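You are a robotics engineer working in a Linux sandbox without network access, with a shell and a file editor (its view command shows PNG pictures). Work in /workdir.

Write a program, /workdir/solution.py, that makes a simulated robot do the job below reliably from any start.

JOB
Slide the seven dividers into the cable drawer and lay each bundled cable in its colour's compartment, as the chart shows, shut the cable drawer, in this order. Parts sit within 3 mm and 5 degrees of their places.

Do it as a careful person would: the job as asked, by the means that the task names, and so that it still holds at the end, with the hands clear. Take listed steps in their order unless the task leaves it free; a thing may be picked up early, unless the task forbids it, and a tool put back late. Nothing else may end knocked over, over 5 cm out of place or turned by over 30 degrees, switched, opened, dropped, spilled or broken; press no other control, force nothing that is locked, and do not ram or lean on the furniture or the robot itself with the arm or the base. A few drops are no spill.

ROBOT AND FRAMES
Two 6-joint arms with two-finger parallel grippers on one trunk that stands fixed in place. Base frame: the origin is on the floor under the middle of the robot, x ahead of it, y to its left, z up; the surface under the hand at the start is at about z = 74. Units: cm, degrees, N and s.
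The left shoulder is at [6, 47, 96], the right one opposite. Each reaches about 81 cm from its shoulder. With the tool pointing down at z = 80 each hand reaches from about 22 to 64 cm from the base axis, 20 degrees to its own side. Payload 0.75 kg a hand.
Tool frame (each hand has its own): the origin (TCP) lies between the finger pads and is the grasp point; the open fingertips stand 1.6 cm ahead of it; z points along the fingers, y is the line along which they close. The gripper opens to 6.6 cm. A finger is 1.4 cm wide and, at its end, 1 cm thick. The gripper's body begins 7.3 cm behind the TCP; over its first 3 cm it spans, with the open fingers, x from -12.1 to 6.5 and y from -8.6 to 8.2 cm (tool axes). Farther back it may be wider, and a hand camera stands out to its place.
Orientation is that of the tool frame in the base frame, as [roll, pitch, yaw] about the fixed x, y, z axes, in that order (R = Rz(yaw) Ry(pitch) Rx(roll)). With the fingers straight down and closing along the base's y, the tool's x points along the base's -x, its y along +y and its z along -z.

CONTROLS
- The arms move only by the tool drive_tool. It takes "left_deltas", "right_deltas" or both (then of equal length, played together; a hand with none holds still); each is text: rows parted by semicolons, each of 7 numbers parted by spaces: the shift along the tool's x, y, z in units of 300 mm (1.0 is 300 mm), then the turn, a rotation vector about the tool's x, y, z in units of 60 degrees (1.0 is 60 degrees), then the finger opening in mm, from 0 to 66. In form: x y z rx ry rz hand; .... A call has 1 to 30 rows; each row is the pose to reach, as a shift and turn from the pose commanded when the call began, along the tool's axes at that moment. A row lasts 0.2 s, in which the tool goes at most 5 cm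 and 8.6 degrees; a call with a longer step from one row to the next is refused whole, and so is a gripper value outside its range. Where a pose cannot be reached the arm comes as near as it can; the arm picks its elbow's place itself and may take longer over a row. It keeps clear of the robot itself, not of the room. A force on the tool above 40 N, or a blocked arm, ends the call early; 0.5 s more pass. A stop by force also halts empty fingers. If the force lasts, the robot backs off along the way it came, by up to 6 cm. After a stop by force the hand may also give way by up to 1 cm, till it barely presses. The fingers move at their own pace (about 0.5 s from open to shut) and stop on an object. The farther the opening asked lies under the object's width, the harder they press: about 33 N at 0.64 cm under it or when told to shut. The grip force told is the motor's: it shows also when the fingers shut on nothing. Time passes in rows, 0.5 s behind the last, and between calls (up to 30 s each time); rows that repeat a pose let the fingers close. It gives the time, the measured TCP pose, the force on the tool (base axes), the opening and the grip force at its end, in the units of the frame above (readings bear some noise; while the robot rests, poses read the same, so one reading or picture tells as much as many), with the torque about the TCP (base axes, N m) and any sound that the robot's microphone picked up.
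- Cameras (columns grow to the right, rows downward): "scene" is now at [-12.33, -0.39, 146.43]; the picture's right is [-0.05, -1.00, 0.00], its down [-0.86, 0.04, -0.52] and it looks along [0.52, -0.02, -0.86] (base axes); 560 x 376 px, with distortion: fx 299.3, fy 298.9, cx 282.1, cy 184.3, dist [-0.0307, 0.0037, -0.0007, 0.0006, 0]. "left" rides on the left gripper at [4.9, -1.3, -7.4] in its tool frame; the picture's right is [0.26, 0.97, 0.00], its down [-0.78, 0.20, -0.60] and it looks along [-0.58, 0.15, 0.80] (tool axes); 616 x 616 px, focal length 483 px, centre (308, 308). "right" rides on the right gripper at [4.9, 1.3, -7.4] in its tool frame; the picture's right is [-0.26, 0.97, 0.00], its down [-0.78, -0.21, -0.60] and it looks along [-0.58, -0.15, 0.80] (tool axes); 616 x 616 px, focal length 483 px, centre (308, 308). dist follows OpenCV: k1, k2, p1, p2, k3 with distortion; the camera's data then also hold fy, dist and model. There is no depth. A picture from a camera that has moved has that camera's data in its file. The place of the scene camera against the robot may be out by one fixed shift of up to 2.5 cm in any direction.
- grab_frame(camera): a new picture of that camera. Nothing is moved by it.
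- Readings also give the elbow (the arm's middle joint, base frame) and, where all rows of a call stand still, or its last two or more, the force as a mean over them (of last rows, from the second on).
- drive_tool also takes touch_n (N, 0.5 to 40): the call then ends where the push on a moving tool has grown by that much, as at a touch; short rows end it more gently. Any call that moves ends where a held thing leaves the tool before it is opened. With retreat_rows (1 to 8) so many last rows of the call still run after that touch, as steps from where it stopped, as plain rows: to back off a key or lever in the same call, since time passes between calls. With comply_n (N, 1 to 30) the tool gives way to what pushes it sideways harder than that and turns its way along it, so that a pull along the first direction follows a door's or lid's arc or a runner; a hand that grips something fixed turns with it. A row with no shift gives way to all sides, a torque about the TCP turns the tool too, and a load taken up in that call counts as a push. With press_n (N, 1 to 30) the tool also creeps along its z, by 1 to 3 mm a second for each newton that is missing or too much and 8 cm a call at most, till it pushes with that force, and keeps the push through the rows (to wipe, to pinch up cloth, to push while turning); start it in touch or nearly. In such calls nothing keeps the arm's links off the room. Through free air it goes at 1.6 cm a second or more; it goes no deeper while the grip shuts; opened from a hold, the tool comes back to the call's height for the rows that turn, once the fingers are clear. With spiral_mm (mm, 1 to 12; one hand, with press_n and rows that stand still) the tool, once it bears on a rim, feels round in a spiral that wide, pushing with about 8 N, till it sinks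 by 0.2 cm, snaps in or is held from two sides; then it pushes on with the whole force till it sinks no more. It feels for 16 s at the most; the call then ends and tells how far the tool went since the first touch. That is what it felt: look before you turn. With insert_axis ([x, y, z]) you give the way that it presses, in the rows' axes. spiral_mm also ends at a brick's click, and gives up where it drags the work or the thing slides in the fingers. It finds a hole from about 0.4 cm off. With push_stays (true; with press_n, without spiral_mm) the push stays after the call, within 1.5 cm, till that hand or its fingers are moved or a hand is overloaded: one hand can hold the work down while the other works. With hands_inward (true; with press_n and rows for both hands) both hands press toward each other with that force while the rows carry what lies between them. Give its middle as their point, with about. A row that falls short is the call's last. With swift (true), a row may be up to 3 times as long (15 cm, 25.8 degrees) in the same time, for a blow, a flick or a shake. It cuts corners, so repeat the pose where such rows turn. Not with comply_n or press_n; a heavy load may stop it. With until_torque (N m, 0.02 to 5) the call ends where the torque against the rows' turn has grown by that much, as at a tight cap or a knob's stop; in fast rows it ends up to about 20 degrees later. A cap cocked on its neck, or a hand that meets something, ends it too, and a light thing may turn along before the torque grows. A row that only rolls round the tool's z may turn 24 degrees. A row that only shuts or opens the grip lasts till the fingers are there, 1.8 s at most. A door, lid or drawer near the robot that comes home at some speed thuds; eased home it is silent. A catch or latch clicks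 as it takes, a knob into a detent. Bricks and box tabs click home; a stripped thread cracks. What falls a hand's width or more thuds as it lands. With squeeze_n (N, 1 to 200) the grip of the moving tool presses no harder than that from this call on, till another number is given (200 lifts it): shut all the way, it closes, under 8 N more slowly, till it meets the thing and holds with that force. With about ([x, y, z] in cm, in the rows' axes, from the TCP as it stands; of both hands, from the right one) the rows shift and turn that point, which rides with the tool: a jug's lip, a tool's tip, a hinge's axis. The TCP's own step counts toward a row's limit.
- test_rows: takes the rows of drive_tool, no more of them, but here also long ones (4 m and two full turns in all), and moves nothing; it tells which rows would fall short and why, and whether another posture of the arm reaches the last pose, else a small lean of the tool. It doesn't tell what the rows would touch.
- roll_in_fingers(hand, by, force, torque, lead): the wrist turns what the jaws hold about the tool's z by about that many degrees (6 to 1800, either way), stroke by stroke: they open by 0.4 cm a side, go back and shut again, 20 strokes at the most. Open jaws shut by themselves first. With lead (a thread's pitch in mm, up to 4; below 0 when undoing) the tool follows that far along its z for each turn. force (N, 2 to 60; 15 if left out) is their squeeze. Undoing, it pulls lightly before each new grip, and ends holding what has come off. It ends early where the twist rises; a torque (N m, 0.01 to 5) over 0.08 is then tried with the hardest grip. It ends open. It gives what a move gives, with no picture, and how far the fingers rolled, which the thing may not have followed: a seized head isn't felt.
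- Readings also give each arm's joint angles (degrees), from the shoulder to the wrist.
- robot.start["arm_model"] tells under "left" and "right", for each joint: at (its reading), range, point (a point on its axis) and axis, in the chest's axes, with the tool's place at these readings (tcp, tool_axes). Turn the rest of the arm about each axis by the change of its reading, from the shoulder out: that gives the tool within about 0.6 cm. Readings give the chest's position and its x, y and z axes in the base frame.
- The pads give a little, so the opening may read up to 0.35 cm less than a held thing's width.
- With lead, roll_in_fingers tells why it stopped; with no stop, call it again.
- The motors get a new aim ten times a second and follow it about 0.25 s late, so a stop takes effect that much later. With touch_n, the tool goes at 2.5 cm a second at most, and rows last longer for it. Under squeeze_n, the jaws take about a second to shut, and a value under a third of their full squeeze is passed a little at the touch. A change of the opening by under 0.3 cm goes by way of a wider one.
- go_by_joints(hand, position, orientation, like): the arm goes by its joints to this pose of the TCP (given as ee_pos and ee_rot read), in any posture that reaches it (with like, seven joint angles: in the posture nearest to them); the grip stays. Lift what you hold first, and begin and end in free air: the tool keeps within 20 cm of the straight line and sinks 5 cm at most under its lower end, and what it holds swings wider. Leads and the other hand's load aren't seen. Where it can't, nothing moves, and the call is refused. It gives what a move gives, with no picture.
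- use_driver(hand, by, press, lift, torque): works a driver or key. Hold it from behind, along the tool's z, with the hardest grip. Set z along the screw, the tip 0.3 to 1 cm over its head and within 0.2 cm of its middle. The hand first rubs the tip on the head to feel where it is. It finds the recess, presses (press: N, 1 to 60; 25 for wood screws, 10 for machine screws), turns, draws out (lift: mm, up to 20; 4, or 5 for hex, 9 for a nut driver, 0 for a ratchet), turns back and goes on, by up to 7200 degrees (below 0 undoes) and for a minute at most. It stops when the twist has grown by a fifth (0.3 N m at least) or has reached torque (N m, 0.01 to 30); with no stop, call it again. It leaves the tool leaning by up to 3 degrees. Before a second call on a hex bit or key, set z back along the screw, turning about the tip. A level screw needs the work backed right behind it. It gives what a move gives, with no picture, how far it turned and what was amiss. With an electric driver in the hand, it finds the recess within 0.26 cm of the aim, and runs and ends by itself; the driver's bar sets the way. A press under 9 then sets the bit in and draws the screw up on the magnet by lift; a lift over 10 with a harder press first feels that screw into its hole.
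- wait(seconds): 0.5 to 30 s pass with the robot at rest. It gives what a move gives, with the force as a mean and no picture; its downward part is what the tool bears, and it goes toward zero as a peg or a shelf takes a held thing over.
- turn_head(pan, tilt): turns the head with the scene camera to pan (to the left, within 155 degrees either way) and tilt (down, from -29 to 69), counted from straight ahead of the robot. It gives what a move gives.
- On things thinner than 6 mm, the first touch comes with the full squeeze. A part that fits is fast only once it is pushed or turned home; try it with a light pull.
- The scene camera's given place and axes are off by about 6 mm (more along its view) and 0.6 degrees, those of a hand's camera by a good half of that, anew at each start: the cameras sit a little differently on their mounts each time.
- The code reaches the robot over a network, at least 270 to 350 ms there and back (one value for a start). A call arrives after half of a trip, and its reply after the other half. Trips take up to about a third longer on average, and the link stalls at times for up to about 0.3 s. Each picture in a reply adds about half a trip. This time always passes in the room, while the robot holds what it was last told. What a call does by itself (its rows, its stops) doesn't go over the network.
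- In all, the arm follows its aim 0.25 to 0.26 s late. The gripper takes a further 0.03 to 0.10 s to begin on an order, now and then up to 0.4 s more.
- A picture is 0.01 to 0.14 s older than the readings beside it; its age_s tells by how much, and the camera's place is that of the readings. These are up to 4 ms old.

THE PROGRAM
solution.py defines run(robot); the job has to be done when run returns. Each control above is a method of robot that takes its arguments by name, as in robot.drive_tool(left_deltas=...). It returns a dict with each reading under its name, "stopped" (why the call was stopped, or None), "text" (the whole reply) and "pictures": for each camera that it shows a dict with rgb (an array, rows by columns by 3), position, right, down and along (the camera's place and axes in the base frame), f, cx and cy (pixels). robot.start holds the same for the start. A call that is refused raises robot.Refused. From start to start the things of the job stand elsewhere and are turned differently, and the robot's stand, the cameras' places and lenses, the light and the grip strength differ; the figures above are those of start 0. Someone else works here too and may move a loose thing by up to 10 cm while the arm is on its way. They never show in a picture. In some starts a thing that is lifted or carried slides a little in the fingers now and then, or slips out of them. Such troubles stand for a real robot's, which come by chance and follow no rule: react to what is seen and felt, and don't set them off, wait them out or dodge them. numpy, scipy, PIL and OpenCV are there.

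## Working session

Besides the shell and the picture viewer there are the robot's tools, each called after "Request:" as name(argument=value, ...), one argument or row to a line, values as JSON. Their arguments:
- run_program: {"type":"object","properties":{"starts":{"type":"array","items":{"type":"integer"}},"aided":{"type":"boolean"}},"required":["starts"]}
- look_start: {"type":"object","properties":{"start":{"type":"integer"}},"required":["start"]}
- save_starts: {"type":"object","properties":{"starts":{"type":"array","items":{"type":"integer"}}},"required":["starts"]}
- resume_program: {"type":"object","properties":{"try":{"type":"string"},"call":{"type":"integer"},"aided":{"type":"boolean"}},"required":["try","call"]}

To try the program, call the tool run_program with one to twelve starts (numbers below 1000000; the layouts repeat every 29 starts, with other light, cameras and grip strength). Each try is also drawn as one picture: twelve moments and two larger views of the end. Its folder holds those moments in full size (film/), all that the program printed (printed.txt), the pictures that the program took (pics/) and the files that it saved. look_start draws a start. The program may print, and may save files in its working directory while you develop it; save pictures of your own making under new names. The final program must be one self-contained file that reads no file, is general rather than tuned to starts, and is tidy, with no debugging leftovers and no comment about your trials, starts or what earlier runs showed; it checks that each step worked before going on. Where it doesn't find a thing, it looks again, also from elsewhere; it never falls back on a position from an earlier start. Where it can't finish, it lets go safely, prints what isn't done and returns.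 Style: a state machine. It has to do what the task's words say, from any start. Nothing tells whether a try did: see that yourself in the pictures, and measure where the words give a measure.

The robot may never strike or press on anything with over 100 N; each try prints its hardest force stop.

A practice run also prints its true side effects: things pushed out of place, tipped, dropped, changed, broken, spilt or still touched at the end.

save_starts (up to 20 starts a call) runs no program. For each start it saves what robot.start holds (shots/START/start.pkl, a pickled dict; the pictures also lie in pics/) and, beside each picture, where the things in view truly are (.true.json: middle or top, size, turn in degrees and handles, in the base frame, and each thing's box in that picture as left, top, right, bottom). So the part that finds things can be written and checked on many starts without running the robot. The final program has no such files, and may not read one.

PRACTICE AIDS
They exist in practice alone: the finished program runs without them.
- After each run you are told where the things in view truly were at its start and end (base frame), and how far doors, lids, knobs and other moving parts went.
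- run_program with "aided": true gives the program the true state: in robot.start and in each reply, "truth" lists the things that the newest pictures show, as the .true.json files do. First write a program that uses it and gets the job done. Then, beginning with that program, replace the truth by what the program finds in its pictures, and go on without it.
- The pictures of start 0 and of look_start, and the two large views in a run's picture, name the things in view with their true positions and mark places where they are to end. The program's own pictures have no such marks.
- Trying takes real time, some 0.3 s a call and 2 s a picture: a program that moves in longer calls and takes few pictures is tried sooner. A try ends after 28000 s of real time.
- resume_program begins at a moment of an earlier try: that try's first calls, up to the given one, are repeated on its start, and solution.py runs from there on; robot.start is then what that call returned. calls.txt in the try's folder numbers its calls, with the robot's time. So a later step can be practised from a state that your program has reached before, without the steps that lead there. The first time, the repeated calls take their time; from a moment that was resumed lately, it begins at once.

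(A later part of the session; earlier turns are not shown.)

```bash
cd /workdir && ls src dev && wc -l src/*.py && cat dev/build.sh && cat src/a_head.py src/b_kin.py src/c_shapes.py src/c_z_room.py
```

```text
dev:
P.pkl
ba0.py
ba1.py
ba2.py
base.py
build.sh
c.png
crop.py
fake.py
fing.py
fits.pkl
ims.pkl
k.py
lab.py
lay.py
lib0.py
m.png
m0.png
m12.png
m18.png
m2.py
m24.png
m6.png
mk.sh
mont.py
plot.py
r.png
reach.py
rect.py
sc.py
spy.py
st.py
st2.py
st3.py
sum.py
sw.py
t1.py
t_cab.py
t_cal.py
t_col.py
t_col2.py
t_div.py
t_dr.py
t_fing.py
t_fol.py
t_k.py
t_lab.py
t_lag.py
t_pl.py
t_rep.py
t_sc.py
t_sc0.py
t_sil.py
t_v.py
v.png
viz.py
x_cab.py
x_data.py
x_data2.py
x_ins.py
x_probe.py
x_sing.py

src:
a_head.py
b_kin.py
c_shapes.py
c_z_room.py
d_vision.py
e_drawer.py
f_divider.py
f_z_colour.py
f_zz_scene.py
g_arm.py
h_dividers.py
i_cables.py
j_job.py
   75 src/a_head.py
   46 src/b_kin.py
   80 src/c_shapes.py
   53 src/c_z_room.py
  138 src/d_vision.py
   68 src/e_drawer.py
   62 src/f_divider.py
  115 src/f_z_colour.py
   69 src/f_zz_scene.py
  276 src/g_arm.py
  144 src/h_dividers.py
   99 src/i_cables.py
  458 src/j_job.py
 1683 total
#!/bin/sh
cd /workdir && cat src/*.py > dev/base.py && cat dev/base.py dev/spy.py "$@" > solution.py && python3 -m py_compile solution.py && (python3 -m pyflakes solution.py 2>/dev/null | grep -v redefinition; true)
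"""Fit seven dividers into the cable drawer, sort eight cables into it and shut it.

Lengths are in cm and angles in degrees; poses are 4x4 matrices.  A hand's pose is that of the
point midway between its fingertips, with the tool's axes.
"""
import copy
import itertools
import math

import cv2
import numpy as np
from scipy.optimize import least_squares, linear_sum_assignment
from scipy.spatial.transform import Rotation


# ------------------------------------------------------------------ geometry

def turn(axis, angle):
    c, s = math.cos(math.radians(angle)), math.sin(math.radians(angle))
    return np.array({'x': [[1, 0, 0], [0, c, -s], [0, s, c]],
                     'y': [[c, 0, s], [0, 1, 0], [-s, 0, c]],
                     'z': [[c, -s, 0], [s, c, 0], [0, 0, 1]]}[axis])


def pose(position=(0, 0, 0), rotation=None):
    T = np.eye(4)
    T[:3, 3] = position
    if rotation is not None:
        T[:3, :3] = rotation
    return T


def inverse(T):
    return pose(-T[:3, :3].T @ T[:3, 3], T[:3, :3].T)


def apply(T, points):
    return np.asarray(points, float) @ T[:3, :3].T + T[:3, 3]


def to_vector(T):
    """Shift and rotation vector of a pose."""
    return np.r_[T[:3, 3], Rotation.from_matrix(T[:3, :3]).as_rotvec(degrees=True)]


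def from_vector(v):
    return pose(v[:3], Rotation.from_rotvec(np.array(v[3:]), degrees=True).as_matrix())


def shifted(T, by):
    return pose(by) @ T


def blend(A, B, part):
    return A @ from_vector(part * to_vector(inverse(A) @ B))


def wrap(angle, period=360.0):
    return (angle + period / 2) % period - period / 2


def heading(v):
    return math.degrees(math.atan2(v[1], v[0]))


def level(T, z):
    """The upright pose at height z that lies under this one."""
    return pose([*T[:2, 3], z], turn('z', heading(T[:3, 0])))


def attitude(yaw=0.0, lean=0.0, roll=0.0):
    """Fingers down, then leant so that they point ahead, rolled to the left, and yawed."""
    return turn('z', yaw) @ turn('x', roll) @ turn('y', 180 - lean)


# ------------------------------------------------------------------ kinematics

UPPER_ARM, FOREARM, WRIST_TO_TCP, TCP_TO_TIP = 30.59, 30.0, 19.97, 1.6
ELBOW_OFFSET = 11.23
SHOULDERS = {'left': np.array([6.0, 47.0, 96.0]), 'right': np.array([6.0, -47.0, 96.0])}
JOINT_SIGNS = {'left': np.array([-1, 1, 1, -1, 1, -1]), 'right': np.ones(6)}
JOINT_LOW = np.array([-172, -100, 14, -172, -102, -172])
JOINT_HIGH = np.array([172, 68.5, 175, 172, 123, 172])


def elbow_and_wrist(side, q):
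    waist = turn('z', q[0])
    elbow = SHOULDERS[side] + UPPER_ARM * waist @ turn('y', q[1] + ELBOW_OFFSET)[:, 2]
    return elbow, elbow + FOREARM * waist @ turn('y', q[1] + q[2])[:, 2]


def forward(side, q):
    """The fingertips' pose at these joint angles."""
    R = turn('z', q[0]) @ turn('y', q[1] + q[2]) @ turn('z', q[3]) @ turn('y', q[4]) @ turn('z', q[5])
    return pose(elbow_and_wrist(side, q)[1] + (WRIST_TO_TCP + TCP_TO_TIP) * R[:, 2], R)


def postures(side, T):
    """The joint angles that give this pose, one set for each way of bending the wrist; none if it is too far."""
    w = T[:3, 3] - (WRIST_TO_TCP + TCP_TO_TIP) * T[:3, 2] - SHOULDERS[side]
    d = np.linalg.norm(w)
    if not 5 < d < UPPER_ARM + FOREARM:
        return []
    slope = np.degrees(np.arccos(w[2] / d))
    upper = slope - np.degrees(np.arccos((UPPER_ARM ** 2 + d * d - FOREARM ** 2) / (2 * UPPER_ARM * d)))
    fore = slope + np.degrees(np.arccos((FOREARM ** 2 + d * d - UPPER_ARM ** 2) / (2 * FOREARM * d)))
    M = (turn('z', heading(w)) @ turn('y', fore)).T @ T[:3, :3]
    arm = [heading(w), upper - ELBOW_OFFSET, fore - upper + ELBOW_OFFSET]
    roll, spin = heading(M[:, 2]), heading([-M[2, 0], M[2, 1]])
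    bend = np.degrees(np.arccos(np.clip(M[2, 2], -1, 1)))
    return [np.array(arm + [roll, bend, spin]), np.array(arm + [wrap(roll + 180), -bend, wrap(spin + 180)])]


def in_range(q):
    return (q > JOINT_LOW).all() and (q < JOINT_HIGH).all()


def nearest_posture(side, T, like):
    return min(postures(side, T), key=lambda q: np.abs(q - like).sum(), default=None)


# ------------------------------------------------------------------ shapes of the things

COLOURS = ('white', 'grey', 'black', 'blue', 'green', 'yellow', 'pink', 'red')
TABLE_Z = 74.0

# The drawer's frame: origin in the middle of its floor, x towards its back.
FLOOR_Z = 75.8
PITCH = 6.0
HALF_INSIDE, BLOCK_X, BLOCK_TOP, WALL_TOP, GROOVE = 7.53, 7.0, 3.6, 4.0, 0.46
PANEL_X, PANEL_Y, PANEL_FOOT, PANEL_TOP = -9.09, 24.96, -0.78, 5.42
SIDE_IN, SIDE_OUT, BACK_OUT = 23.81, 24.78, 8.27
CABINET_X, CABINET_Y, CABINET_OPENING, CABINET_TOP = 7.95, 26.75, 5.8, 7.35
LABEL_WIDTH, LABEL_HEIGHT, LABEL_X, LABEL_Z = 3.63, 1.83, 6.95, 2.235

# A divider's frame: origin in its middle, x along it, z up.
DIVIDER = np.array([14.9, 0.4, 4.0])
DIVIDER_BOX = np.array([-DIVIDER / 2, DIVIDER / 2])


def compartment_y(index):
    return (3.5 - index) * PITCH


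def groove_y(index):
    return (3 - index) * PITCH


def box(x0, x1, y0, y1, z0, z1):
    return np.sort([[x0, y0, z0], [x1, y1, z1]], axis=0)


def divider_solids(grooves):
    return [box(-HALF_INSIDE, HALF_INSIDE, groove_y(k) - 0.25, groove_y(k) + 0.25, 0, DIVIDER[2]) for k in grooves]


def label_corners(index):
    corners = np.array([[0, 1, 1], [0, -1, 1], [0, -1, -1], [0, 1, -1]]) * [0, LABEL_WIDTH / 2, LABEL_HEIGHT / 2]
    return corners + [LABEL_X, compartment_y(index), LABEL_Z]


LABEL_RIMS = np.array([(c[k - 1], c[k]) for c in map(label_corners, range(len(COLOURS))) for k in range(4)])


def drawer_shape():
    """The drawer's clearly visible edges and the solid boxes that may hide them."""
    edges, solids = list(LABEL_RIMS), []
    for index in range(len(COLOURS)):
        low, high = compartment_y(index) + np.array([-1, 1]) * (PITCH - GROOVE) / 2
        edges.append(([BLOCK_X, low, 0], [BLOCK_X, high, 0]))
        solids.append(box(BLOCK_X, HALF_INSIDE, low, high, 0, BLOCK_TOP))
    for s in (-1, 1):
        edges += [([-HALF_INSIDE, s * y, WALL_TOP], [BLOCK_X, s * y, WALL_TOP]) for y in (SIDE_IN, SIDE_OUT)]
        edges.append(([-BLOCK_X, s * SIDE_IN, 0], [BLOCK_X, s * SIDE_IN, 0]))
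        edges.append(([PANEL_X, s * PANEL_Y, PANEL_TOP], [-HALF_INSIDE, s * PANEL_Y, PANEL_TOP]))
        solids.append(box(-HALF_INSIDE, BACK_OUT, s * SIDE_IN, s * SIDE_OUT, -0.5, WALL_TOP))
    for x, z in ((BACK_OUT, WALL_TOP), (-HALF_INSIDE, PANEL_TOP), (PANEL_X, PANEL_FOOT)):
        edges.append(([x, -SIDE_IN, z], [x, SIDE_IN, z]))
    solids.append(FRONT_PANEL)
    solids.append(box(-HALF_INSIDE, BACK_OUT, -SIDE_IN, SIDE_IN, -0.5, 0))
    solids.append(box(CABINET_X, CABINET_X + 18, -CABINET_Y, CABINET_Y, CABINET_OPENING, CABINET_TOP))
    return np.array(edges, float), solids


FRONT_PANEL = box(PANEL_X, -HALF_INSIDE, -PANEL_Y, PANEL_Y, PANEL_FOOT, PANEL_TOP)
HANDLE = box(-13.1, PANEL_X, -6.5, 6.5, 3.0, 4.2)
CABINET = box(CABINET_X, CABINET_X + 20, -CABINET_Y, CABINET_Y, -2, CABINET_TOP)
CHART = box(CABINET_X + 1, CABINET_X + 20, -23, 23, 0, 42)


# The hand's frame: origin between the fingertips.  The finger on the +y side, at no opening:
FINGER = np.array([[0.52, 0, 0], [-0.52, 0, 0], [0.52, 0.25, 0], [-0.52, 0.25, 0], [1.7, 2.75, -6],
                   [1.9, 0.65, -6], [-2.7, 0.6, -6], [-2.7, 1.6, -6], [2.4, 2.9, -7.2], [2.4, 0.7, -7.2]])
FINGER_OUTLINE = np.array([[[0.515, 0, 0], [-0.515, 0, 0]], [[0.515, 0, 0], [0.909, 0.914, -2]],
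                           [[-0.515, 0, 0], [-1.229, 0.198, -2]]])


def finger_points(points, side, gap):
    return (np.asarray(points, float) + [0, gap / 2, 0]) * [1, side, 1]


# ------------------------------------------------------------------ keeping clear

HAND_BODY = [box(-3.5, 3.5, -8.6, 8.6, -13, -8.9), box(3, 6.5, -3.5, 3.5, -13, -8.9),
             box(-12.1, -3, -3.5, 3.5, -16, -9.5), box(-3.5, 3.5, -3.5, 3.5, -24, -13)]
LINK_RADIUS = 4.0


def box_points(solid, spacing):
    """Points along the edges of a box."""
    axes = [np.linspace(low, high, 2 + int((high - low) / spacing)) for low, high in solid.T]
    points = np.stack(np.meshgrid(*axes), -1).reshape(-1, 3)
    return points[((points == solid[0]) | (points == solid[1])).sum(1) >= 2]


def hand_points(gap):
    ridges = np.array([[FINGER[a], FINGER[b]] for a, b in ((0, 5), (1, 6), (2, 4), (3, 7))])
    finger = np.concatenate([ridges[:, 0] + part * (ridges[:, 1] - ridges[:, 0]) for part in np.arange(0, 1.5, 0.125)])
    return np.concatenate([finger_points(finger, side, gap) for side in (-1, 1)] + [BODY_POINTS])


BODY_POINTS = np.concatenate([box_points(solid, 2.5) for solid in HAND_BODY])


class Room:
    """What the arms keep clear of: named groups of boxes."""

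    def __init__(self):
        self.groups = {}
        self.put('table', np.eye(4), [box(-100, 200, -200, 200, 0, TABLE_Z)])
        self.put_stand(np.zeros(3))

    def put_stand(self, origin):
        self.put('stand', pose(origin), [box(-40, 17.9, -70, 70, 0, 83)] +
                 [box(-2, 13, y - 7, y + 7, 0, z + 2) for _, y, z in SHOULDERS.values()])

    def put(self, name, T, boxes):
        self.groups[name] = [(inverse(T @ pose(solid.mean(0))), (solid[1] - solid[0]) / 2) for solid in boxes]

    def remove(self, name):
        self.groups.pop(name, None)

    def clearance(self, points, ignore=()):
        """The least distance from the points (last but one axis) to anything; negative inside it."""
        least = np.full(points.shape[:-2], 20.0)
        low, high = points.reshape(-1, 3).min(0), points.reshape(-1, 3).max(0)
        for frame, half in (solid for name, group in self.groups.items() if name not in ignore for solid in group):
            if (np.abs(apply(frame, (low + high) / 2)) - half - np.abs(frame[:3, :3]) @ (high - low) / 2).max() < 8:
                beyond = np.abs(apply(frame, points)) - half
                distance = np.sqrt(np.square(np.maximum(beyond, 0)).sum(-1)) + np.minimum(beyond.max(-1), 0)
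                least = np.minimum(least, distance.min(-1))
        return least
```

```bash
cd /workdir && cat src/g_arm.py src/h_dividers.py
```

```text
# ------------------------------------------------------------------ the arms

OPEN, SHUT = 6.6, 0.0
TCP = pose([0, 0, -TCP_TO_TIP])
TIP_OFFSET = pose([0.4, 0, -0.1])
NOTHING = np.zeros((0, 3))
STRETCHED = 27


class Setback(Exception):
    """A step did not work as meant; the state machine decides what to do about it."""


class Arm:
    """One arm.  Its poses are in the world frame, once it has been calibrated against the drawer."""

    def __init__(self, robot, side, room):
        self.robot, self.side, self.room, self.sign = robot, side, room, 1 if side == 'left' else -1
        self.take(robot.start)
        first = robot.start.get('pictures', {}).get(side) or robot.grab_frame(camera=side)['pictures'][side]
        self.read_mount = inverse(forward(side, self.joints)) @ Picture(first).camera
        self.mount = inverse(TIP_OFFSET) @ self.read_mount
        self.offsets, self.shift = np.zeros(6), np.zeros(3)
        self.aim = forward(side, self.joints)
        self.sense, self.bias = np.zeros(6), np.zeros((2, 6))
        self.opening, self.load, self.held = OPEN, NOTHING, None
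        self.random = np.random.default_rng(0)

    def take(self, reply):
        """Note the readings of a reply."""
        self.gap = reply[f'{self.side}_finger_gap']
        self.force = np.array(reply[f'{self.side}_force'])
        self.joints = np.delete(reply[f'{self.side}_joint angles'], 2) * JOINT_SIGNS[self.side]
        rotation = Rotation.from_euler('xyz', reply[f'{self.side}_ee_rot'], degrees=True).as_matrix()
        self.read = pose(reply[f'{self.side}_ee_pos'], rotation) @ inverse(TCP)
        self.refine_joints(self.read)

    def refine_joints(self, read):
        finer = nearest_posture(self.side, read, self.joints)
        if finer is not None and np.abs(finer - self.joints).max() < 2:
            self.joints = finer

    def pose_at(self, q):
        return shifted(forward(self.side, q + self.offsets), self.shift) @ TIP_OFFSET

    @property
    def pose(self):
        return self.pose_at(self.joints)

    def postures(self, T):
        found = postures(self.side, shifted(T @ inverse(TIP_OFFSET), -self.shift))
        return [q - self.offsets for q in found if in_range(q - self.offsets)]

    def look(self, fingers=(-1, 1)):
        picture = Picture(self.robot.grab_frame(camera=self.side)['pictures'][self.side])
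        self.refine_joints(picture.camera @ inverse(self.read_mount))
        picture.joints, picture.camera = self.joints, self.pose @ self.mount
        picture.mask_fingers(self.mount, self.gap, fingers)
        return picture

    def calibrate(self, sightings):
        """Fit the joints' zero errors and the shoulder's place to (joint angles, true camera pose) pairs.

        Returns the distance that is left for each pair."""
        def errors(x):
            self.offsets, self.shift = x[:6], x[6:]
            return np.array([to_vector(inverse(self.pose_at(q)) @ camera @ inverse(self.mount)) for q, camera in sightings])

        def misfit(x):
            return np.r_[(errors(x) / np.repeat([0.15, 0.3], 3)).ravel(), x / [1.2, 0.7, 0.7, 4, 4, 4, 2, 2, 1]]

        return np.linalg.norm(errors(least_squares(misfit, np.zeros(9), loss='soft_l1').x)[:, :3], axis=1)

    # Planning

    def next_posture(self, T, q):
        """The posture next to q for this pose; with the wrist nearly straight, one that comes close to it."""
        exact = min(self.postures(T), key=lambda other: np.abs(other - q).sum(), default=None)
        if exact is not None and np.abs(exact - q).max() < 15:
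            return exact
        if abs(q[4]) > 25:
            return None

        def misfit(other):
            return np.r_[to_vector(inverse(T) @ self.pose_at(other)) * np.repeat([10, 1], 3), 0.1 * (other - q)]

        near = least_squares(misfit, q, method='lm', xtol=1e-4).x
        return near if in_range(near) and np.abs(misfit(near)[:6]).max() < 3 else None

    def line(self, start, goals, step=2.0):
        """Postures along straight lines through the goals, or None if the arm cannot follow them."""
        path, T = [start], self.pose_at(start)
        for goal in goals:
            v = to_vector(inverse(T) @ goal)
            count = int(np.ceil(max(np.linalg.norm(v[:3]) / step, np.linalg.norm(v[3:]) / 5, 0.1)))
            for k in range(1, count + 1):
                path.append(self.next_posture(blend(T, goal, k / count), path[-1]))
                if path[-1] is None:
                    return None
            T = goal
        return path[1:]

    def sweep(self, corners):
        """Postures along straight lines in joint space, near enough to each other to be rows of a call."""
        path = [corners[0]]
        for start, end in zip(corners, corners[1:]):
            count = 1 + int(np.abs(end - start).max() / 7)
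            while True:
                leg = np.linspace(start, end, count + 1)
                poses = [forward(self.side, q) @ TCP for q in leg]
                steps = np.array([to_vector(inverse(A) @ B) for A, B in zip(poses, poses[1:])]).reshape(-1, 2, 3)
                excess = (np.linalg.norm(steps, axis=2) / [3.6, 6.8]).max()
                if excess <= 1:
                    break
                count = 1 + int(count * excess)
            path += list(leg[1:])
        return path[1:]

    def clearance(self, path, gap=None, load=None, ignore=()):
        """For each posture, the room that is left around the arm, the hand and what it carries."""
        hand = np.concatenate([hand_points(self.gap if gap is None else gap), self.load if load is None else load])
        joints = np.array([elbow_and_wrist(self.side, q) for q in path]) + self.shift
        forearm = joints[:, :1] + np.linspace(0, 1, 8)[:, None] * (joints[:, 1:] - joints[:, :1])
        return np.minimum(self.room.clearance(np.array([apply(self.pose_at(q), hand) for q in path]), ignore),
                          self.room.clearance(forearm, ignore) - LINK_RADIUS)

    def posture_for(self, goals, margin=0.0, **shape):
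        """The handiest posture at the first goal from which the arm gets through the others, or None."""
        for q in sorted(self.postures(goals[0]), key=lambda q: abs(q[3]) + 0.3 * abs(q[5])):
            path = self.line(q, goals)
            if path and min(p[2] for p in path) > STRETCHED and self.clearance(path, **shape).min() > margin:
                return q
        return None

    def viewpoint(self, target, angles, distance=24.0):
        """A posture, at the first (yaw, lean) that is free, with the target in sight clear of the fingers."""
        for yaw, lean in angles:
            R = attitude(yaw, lean)
            q = self.posture_for([pose(target - R @ apply(self.mount, np.array([0, -0.25, 1]) * distance), R)], 2.0, gap=OPEN)
            if q is not None:
                return q
        return None

    def raised(self, q, height):
        """The posture whose wrist stands higher by this much, with the wrist's joints as they are."""
        lifted = self.postures(shifted(self.pose_at(q), [0, 0, height]))
        return np.r_[lifted[0][:3], q[3:]] if lifted else q + [0, -height, 0, 0, 0, 0]

    def detours(self, start, goal, tries):
        yield []
        for height in (4, 8, 14):
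            yield from ([self.raised((start + goal) / 2, height)], [self.raised(start, height), self.raised(goal, height)])
        for spread in np.linspace(0.3, 1.5, tries):
            middle = (start + goal) / 2 + [0, -8, 0, 0, 0, 0] + self.random.normal(0, [15, 15, 15, 25, 25, 25]) * spread
            middle = np.clip(middle, JOINT_LOW + 1, JOINT_HIGH - 1)
            yield [self.raised(start, 4), middle, self.raised(goal, 4)] if self.random.random() < 0.5 else [middle]

    def route(self, goal):
        """A path to this posture that keeps a margin, which narrows towards its ends."""
        ends = self.clearance([self.joints, goal])
        for margin, tries in ((3.0, 20), (1.5, 60), (0.7, 150)):
            for vias in self.detours(self.joints, goal, tries):
                path = self.sweep([self.joints, *vias, goal])
                growth = 0.1 * margin * (np.arange(len(path)) - 1)
                needed = np.minimum(margin, np.minimum(ends[0] + growth, ends[1] + growth[::-1]))
                if all(map(in_range, vias)) and (self.clearance(path) > needed).all():
                    return path
        raise Setback(f'the {self.side} arm finds no free way')

    # Moving

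    def lag(self, q, sense):
        """How far gravity and friction leave each joint from its aim when it moves in this sense."""
        upper = UPPER_ARM * np.sin(np.radians(q[1] + ELBOW_OFFSET)) / 30
        weight = forward(self.side, q) @ [0, 0, -13, 1]
        fore = (weight[:3] - SHOULDERS[self.side]) @ turn('z', q[0])[:, 0] / 30 - upper
        load = 0.78 * upper + 0.57 * fore
        wrist = [forward(self.side, q)[2, 2] - forward(self.side, q + np.eye(6)[j])[2, 2] for j in (3, 4)]
        sag = np.array([0, load, 0.37, 31 * wrist[0], 33 * wrist[1], 0])
        friction = np.array([0.15, 0.36 + 0.38 * abs(load), 0.36, 0.1, 0.13, 0.07])
        return sag - sense * friction + self.bias[(sense > 0).astype(int), range(6)]

    def drive(self, aims, opening=None, **options):
        """Send the aims as rows.  Returns whether they ran to their end."""
        self.opening = self.opening if opening is None else opening
        aims = subdivided([self.aim] + aims)
        for first in range(0, len(aims), 30):
            batch = aims[first:first + 30]
            rows = [to_vector(inverse(self.aim @ TCP) @ T @ TCP) / np.repeat([30, 60], 3) for T in batch]
            text = ';'.join(' '.join(f'{x:.6f}' for x in row) + f' {10 * self.opening:.1f}' for row in rows)
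            reply = self.robot.drive_tool(**{f'{self.side}_deltas': text}, **options)
            self.take(reply)
            finished = not reply['stopped'] and 'out of reach' not in reply['text']
            self.aim = batch[-1] if finished else self.read
            if self.held is not None and (self.gap < 0.1 or 'left the tool' in str(reply['stopped'])):
                raise Setback(f'the {self.side} hand lost what it held')
            if not finished:
                return False
        return True

    def follow(self, path, opening=None, touching=False, **options):
        """Drive through the postures, allowing for the joints' lag."""
        aims, turning = [], self.joints
        start = self.joints  #dbg
        for q in path:
            moving = np.abs(q - turning) > [0.05, 0.1, 0.1, 0.15, 0.15, 0.15]
            self.sense, turning = np.where(moving, np.sign(q - turning), self.sense), np.where(moving, q, turning)
            aims.append(forward(self.side, q - self.lag(q, self.sense)))
        finished = self.drive(aims + aims[-1:], opening, **options)
        dump('follow', self.side, np.array(path), start, self.joints, self.sense, self.bias.copy(), touching, finished, np.array([q - self.lag(q, self.sense) for q in path[-1:]]))  #dbg
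        if finished and not touching:
            error = np.clip(self.joints - path[-1], -0.6, 0.6)
            self.bias[(self.sense > 0).astype(int), range(6)] += error * [0.6, 0.6, 0.6, 0.25, 0.25, 0.25]
        return finished

    def move(self, *goals, step=2.0, touching=False, **options):
        """Go in straight lines through the goals; only a move that is meant to touch may end early."""
        path = self.line(self.joints, goals, step)
        if path is None:
            raise Setback(f'the {self.side} arm cannot get there')
        if not self.follow(path, touching=touching, **options) and not touching:
            raise Setback(f'the {self.side} arm was stopped')

    def settle(self, goal, within=0.2, tries=3):
        """Correct until the fingertips are within this distance of the goal."""
        for _ in range(tries):
            if np.linalg.norm(self.pose[:3, 3] - goal[:3, 3]) > within:
                self.move(goal)

    def travel(self, q, opening=None):
        """Go through free air to this posture."""
        if q is None:
            raise Setback(f'the {self.side} arm cannot get there')
        for _ in range(3):
            finished = self.follow(self.route(q) + [q], opening)
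            if finished and (np.abs(self.joints - q) < [5, 5, 5, 30, 8, 30]).all():
                return
            log('   travel off', self.joints, q)  #dbg
        raise Setback(f'the {self.side} arm was held up on its way')

    def rise(self, height):
        """Go straight up, as far towards this height as the arm can."""
        for part in (1, 0.6, 0.3):
            path = self.line(self.joints, [shifted(self.pose, [0, 0, part * height])], 1.0)
            if path:
                self.follow(path, touching=True)
                return

    def park(self):
        """Stand by the arm's own shoulder, clear of the other arm and of the head's view."""
        T = pose([22, 45 * self.sign, 104], attitude())
        if np.linalg.norm(self.pose[:3, 3] - T[:3, 3]) > 6:
            self.travel(self.posture_for([T], load=NOTHING))

    def grip(self, opening, **options):
        self.drive([self.aim] * 3, opening, **options)

    def hold(self, held, solid):
        """Note that a thing of this shape sits in the hand with this pose."""
        self.held, self.load = held, apply(held, box_points(solid, 2.5))

    def let_go(self, opening):
        self.held, self.load = None, NOTHING
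        self.grip(opening)


def subdivided(poses):
    """The poses after the first, with more put in wherever a step is too long for one row."""
    rows = []
    for A, B in zip(poses, poses[1:]):
        step = to_vector(inverse(A @ TCP) @ B @ TCP)
        count = 1 + int(max(np.linalg.norm(step[:3]) / 4.8, np.linalg.norm(step[3:]) / 8.3))
        rows += [blend(A, B, k / count) for k in range(1, count + 1)]
    return rows


# ------------------------------------------------------------------ handling dividers

def divider_grip(from_end, lean, depth):
    """A hand's pose on a divider: over its top edge, leaning back over its near end."""
    return pose([from_end - DIVIDER[0] / 2, 0, DIVIDER[2] / 2 - depth], attitude(0, lean))


FITTING_GRIPS = (divider_grip(5.0, 40, 1.2), divider_grip(4.7, 45, 0.85), divider_grip(5.6, 36, 1.2))
GIVING_GRIPS = (divider_grip(3.3, 48, 1.2), divider_grip(4.4, 52, 1.2))
DIVIDER_FEET = np.array([[-1, 0, -1], [1, 0, -1]]) * DIVIDER / 2
STAND_OFF = pose([0, 0, -2.3])
END_FOR_END = pose(rotation=turn('z', 180))

WIDE_SEARCH = pose_grid(span(1.6, 0.4), span(1.8, 0.3), span(0.9, 0.3), [0], [0], span(4, 2))
CLOSE_SEARCH = pose_grid([0], span(0.7, 0.05), span(0.2, 0.2), span(2, 2), [0], span(2, 1))
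HELD_SEARCH = pose_grid(span(0.5, 0.1), [0], span(0.5, 0.1), span(1.5, 0.75), span(6, 1.5), [0])
SLIPPED_SEARCH = pose_grid(span(1.6, 0.2), [0], span(1.6, 0.2), span(1.5, 1.5), span(26, 2), [0])


def in_groove(groove, x=0.0, z=0.0):
    """A divider's pose in the drawer's frame, with its far end a trifle low."""
    return pose([x, groove_y(groove), z + DIVIDER[2] / 2], turn('y', 0.6))


def fitting_posture(arm, drawer, groove, held):
    """The posture above a groove from which the arm can lower a divider, held so, into it; or None."""
    goals = [drawer @ in_groove(groove, x, z) @ inverse(held) for x, z in ((-1.2, 7.2), (0.2, 6.1), (0, 0))]
    return arm.posture_for(goals, -0.1, gap=DIVIDER[1], load=NOTHING, ignore=('dividers',))


def taking_posture(arm, divider, grip):
    """The posture from which the arm can look at a divider, take it with this grip and lift it; or None."""
    goals = [divider @ grip @ STAND_OFF, divider @ grip, shifted(divider @ grip, [0, 0, 5])]
    return arm.posture_for(goals, gap=1.8, load=NOTHING, ignore=('rack', 'given'))


def holds_divider(arm):
    return 0.1 < arm.gap < 0.7


def side_view(arm, divider, side):
    """A posture from which the hand's camera sees a divider's face; `side` is +1 for its +y face."""
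    facing = heading(divider[:3, 0]) - 11 * arm.sign
    angles = [(facing - side * swing, lean) for lean in (30, 20, 10) for swing in (35, 25, 50, 65)]
    return arm.viewpoint(apply(divider, [-1, 0, 0]), angles)


def sight_divider(arm, guess, search, spread):
    divider, fit = fit_divider(arm.look(), guess, search, spread)
    log('  take', arm.robot.n, to_vector(inverse(guess) @ divider), fit.count, round(fit.share, 2), 'true', true_offset(arm, divider))  #dbg
    if fit.count < 100 or fit.share < 0.5:
        raise Setback('no divider is where it was expected')
    return divider


def take_divider(arm, divider, grip):
    """Line up on a divider that has been seen from the side, and close on it."""
    arm.travel(taking_posture(arm, divider, grip), 1.8)
    divider = sight_divider(arm, divider, CLOSE_SEARCH, [0.05, 1, 0.1, 1, 0.2, 1.5])
    arm.move(divider @ grip @ STAND_OFF, divider @ grip, step=0.6)
    arm.settle(divider @ grip, 0.2, 2)
    log('   hand', to_vector(inverse(divider @ grip) @ arm.pose))  #dbg
    arm.grip(SHUT)
    if not holds_divider(arm):
        raise Setback('the fingers missed the divider')
    in_plane = to_vector(grip @ inverse(arm.pose) @ divider) * [1, 0, 1, 0, 1, 0]
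    arm.hold(inverse(grip) @ from_vector(in_plane), DIVIDER_BOX)


def see_held_divider(arm, picture):
    """Note where the divider now sits in the hand, as the picture shows it."""
    held = arm.held
    picture.mask_fingers(arm.mount, arm.gap, (-arm.sign,))
    for search in (HELD_SEARCH, SLIPPED_SEARCH):
        divider, fit = fit_divider(picture, arm.pose @ held, search, [1, 0.05, 1, 1.5, 3, 0.4], inverse(held))
        log('     held', to_vector(inverse(held) @ inverse(arm.pose) @ divider), fit.count, round(fit.share, 2))  #dbg
        if fit.count > 80 and fit.share > 0.6:
            arm.hold(inverse(arm.pose) @ divider, DIVIDER_BOX)
            return
    raise Setback('the divider cannot be made out in the fingers')


class Insertion:
    """Steers a held divider into its groove by sight."""

    def __init__(self, arm, drawer, groove, order, filled):
        self.arm, self.drawer, self.groove, self.order, self.filled = arm, drawer, groove, order, filled
        self.nudge = 0.0

    def goal(self, x, y, z):
        return self.drawer @ shifted(in_groove(self.groove, x, z), [self.nudge * (x > 0), y, 0]) @ inverse(self.arm.held)

    def sight(self, drawer_too=True):
        """Look afresh.  Returns the divider's near and far foot, measured from the middle of the groove."""
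        arm, picture = self.arm, self.arm.look()
        fit = drawer_too and fit_drawer(picture, inverse(picture.camera) @ self.drawer, self.order, self.filled)
        if fit:
            self.drawer = picture.camera @ fit.T
        see_held_divider(arm, picture)
        feet = apply(inverse(self.drawer) @ arm.pose @ arm.held, DIVIDER_FEET) - [0, groove_y(self.groove), 0]
        log('    sight', arm.robot.n, feet[0], feet[1], fit and fit.count, 'true', true_divider(arm, self.groove), 'F', arm.force)  #dbg
        return feet

    def run(self):
        """Pass the front panel's top, line up, and go down with the near end drawn against the panel."""
        arm, stage, sidesteps = self.arm, 'high', [0, 0.12, -0.12, 0.22, -0.22]
        for _ in range(24):
            before = arm.held
            feet = self.sight(drawer_too=stage != 'entering')
            pivoted = to_vector(inverse(before) @ arm.held)[4]
            aside = np.abs(feet[:, 1] - sidesteps[0]).max()
            if stage == 'entering' and feet[:, 2].max() < 3.1:
                arm.move(self.goal(-0.1, 0, -0.15), step=0.4, touching=True)
                return
            if stage == 'entering':
                stage, sidesteps = 'low', sidesteps[1:] + sidesteps[:1]
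            elif stage == 'low' and feet[0, 2] > PANEL_TOP - 0.1 and pivoted > 1.5:
                stage, self.nudge = 'high', min(self.nudge + 0.2, 0.6)
            elif stage == 'low' and aside < 0.17 and feet[:, 2].max() < PANEL_TOP - 0.15:
                stage = 'entering'
            elif stage == 'high' and -7.45 < feet[0, 0] - self.nudge < -6.9 and aside < 0.4 and feet[0, 2] < 7.2:
                stage = 'low'
            if stage == 'entering':
                arm.move(*(self.goal(-0.25, sidesteps[0], z) for z in (4.2, 2.4)), step=0.25, touching=True)
            else:
                # The joints overshoot when they reverse, so each correction goes on downward if there is room.
                top, bottom = (6.5, 5.75) if stage == 'high' else (4.9, 4.3)
                height = feet[:, 2].mean() - 0.15
                height = min(height, top) if height > bottom else top + 0.4 * (height < bottom - 0.3)
                arm.move(self.goal(0.15, sidesteps[0], height), step=0.5, touching=feet[:, 2].min() < 4.1)
        raise Setback('the divider does not enter its groove')


def seat_of(picture, drawer, groove, filled):
    """How high the near and the far foot of the divider in this groove stand; None if none shows there."""
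    seat = pose([0, groove_y(groove), DIVIDER[2] / 2])
    solids = [solid - seat[:3, 3] for solid in drawer_shape()[1] + divider_solids(set(filled) - {groove})]
    search = pose_grid([0], span(0.1, 0.1), np.arange(-0.2, 2.5, 0.1), [0], span(4, 0.8), [0])
    divider, fit = fit_divider(picture, drawer @ seat, search, [0.1, 0.05, 2, 0.5, 4, 0.2], solids=solids)
    feet = apply(inverse(drawer) @ divider, DIVIDER_FEET)
    log('    seat', groove, feet[0], feet[1], fit.count, round(fit.share, 2))  #dbg
    return feet[:, 2] if fit.count > 80 and fit.share > 0.5 else None
```

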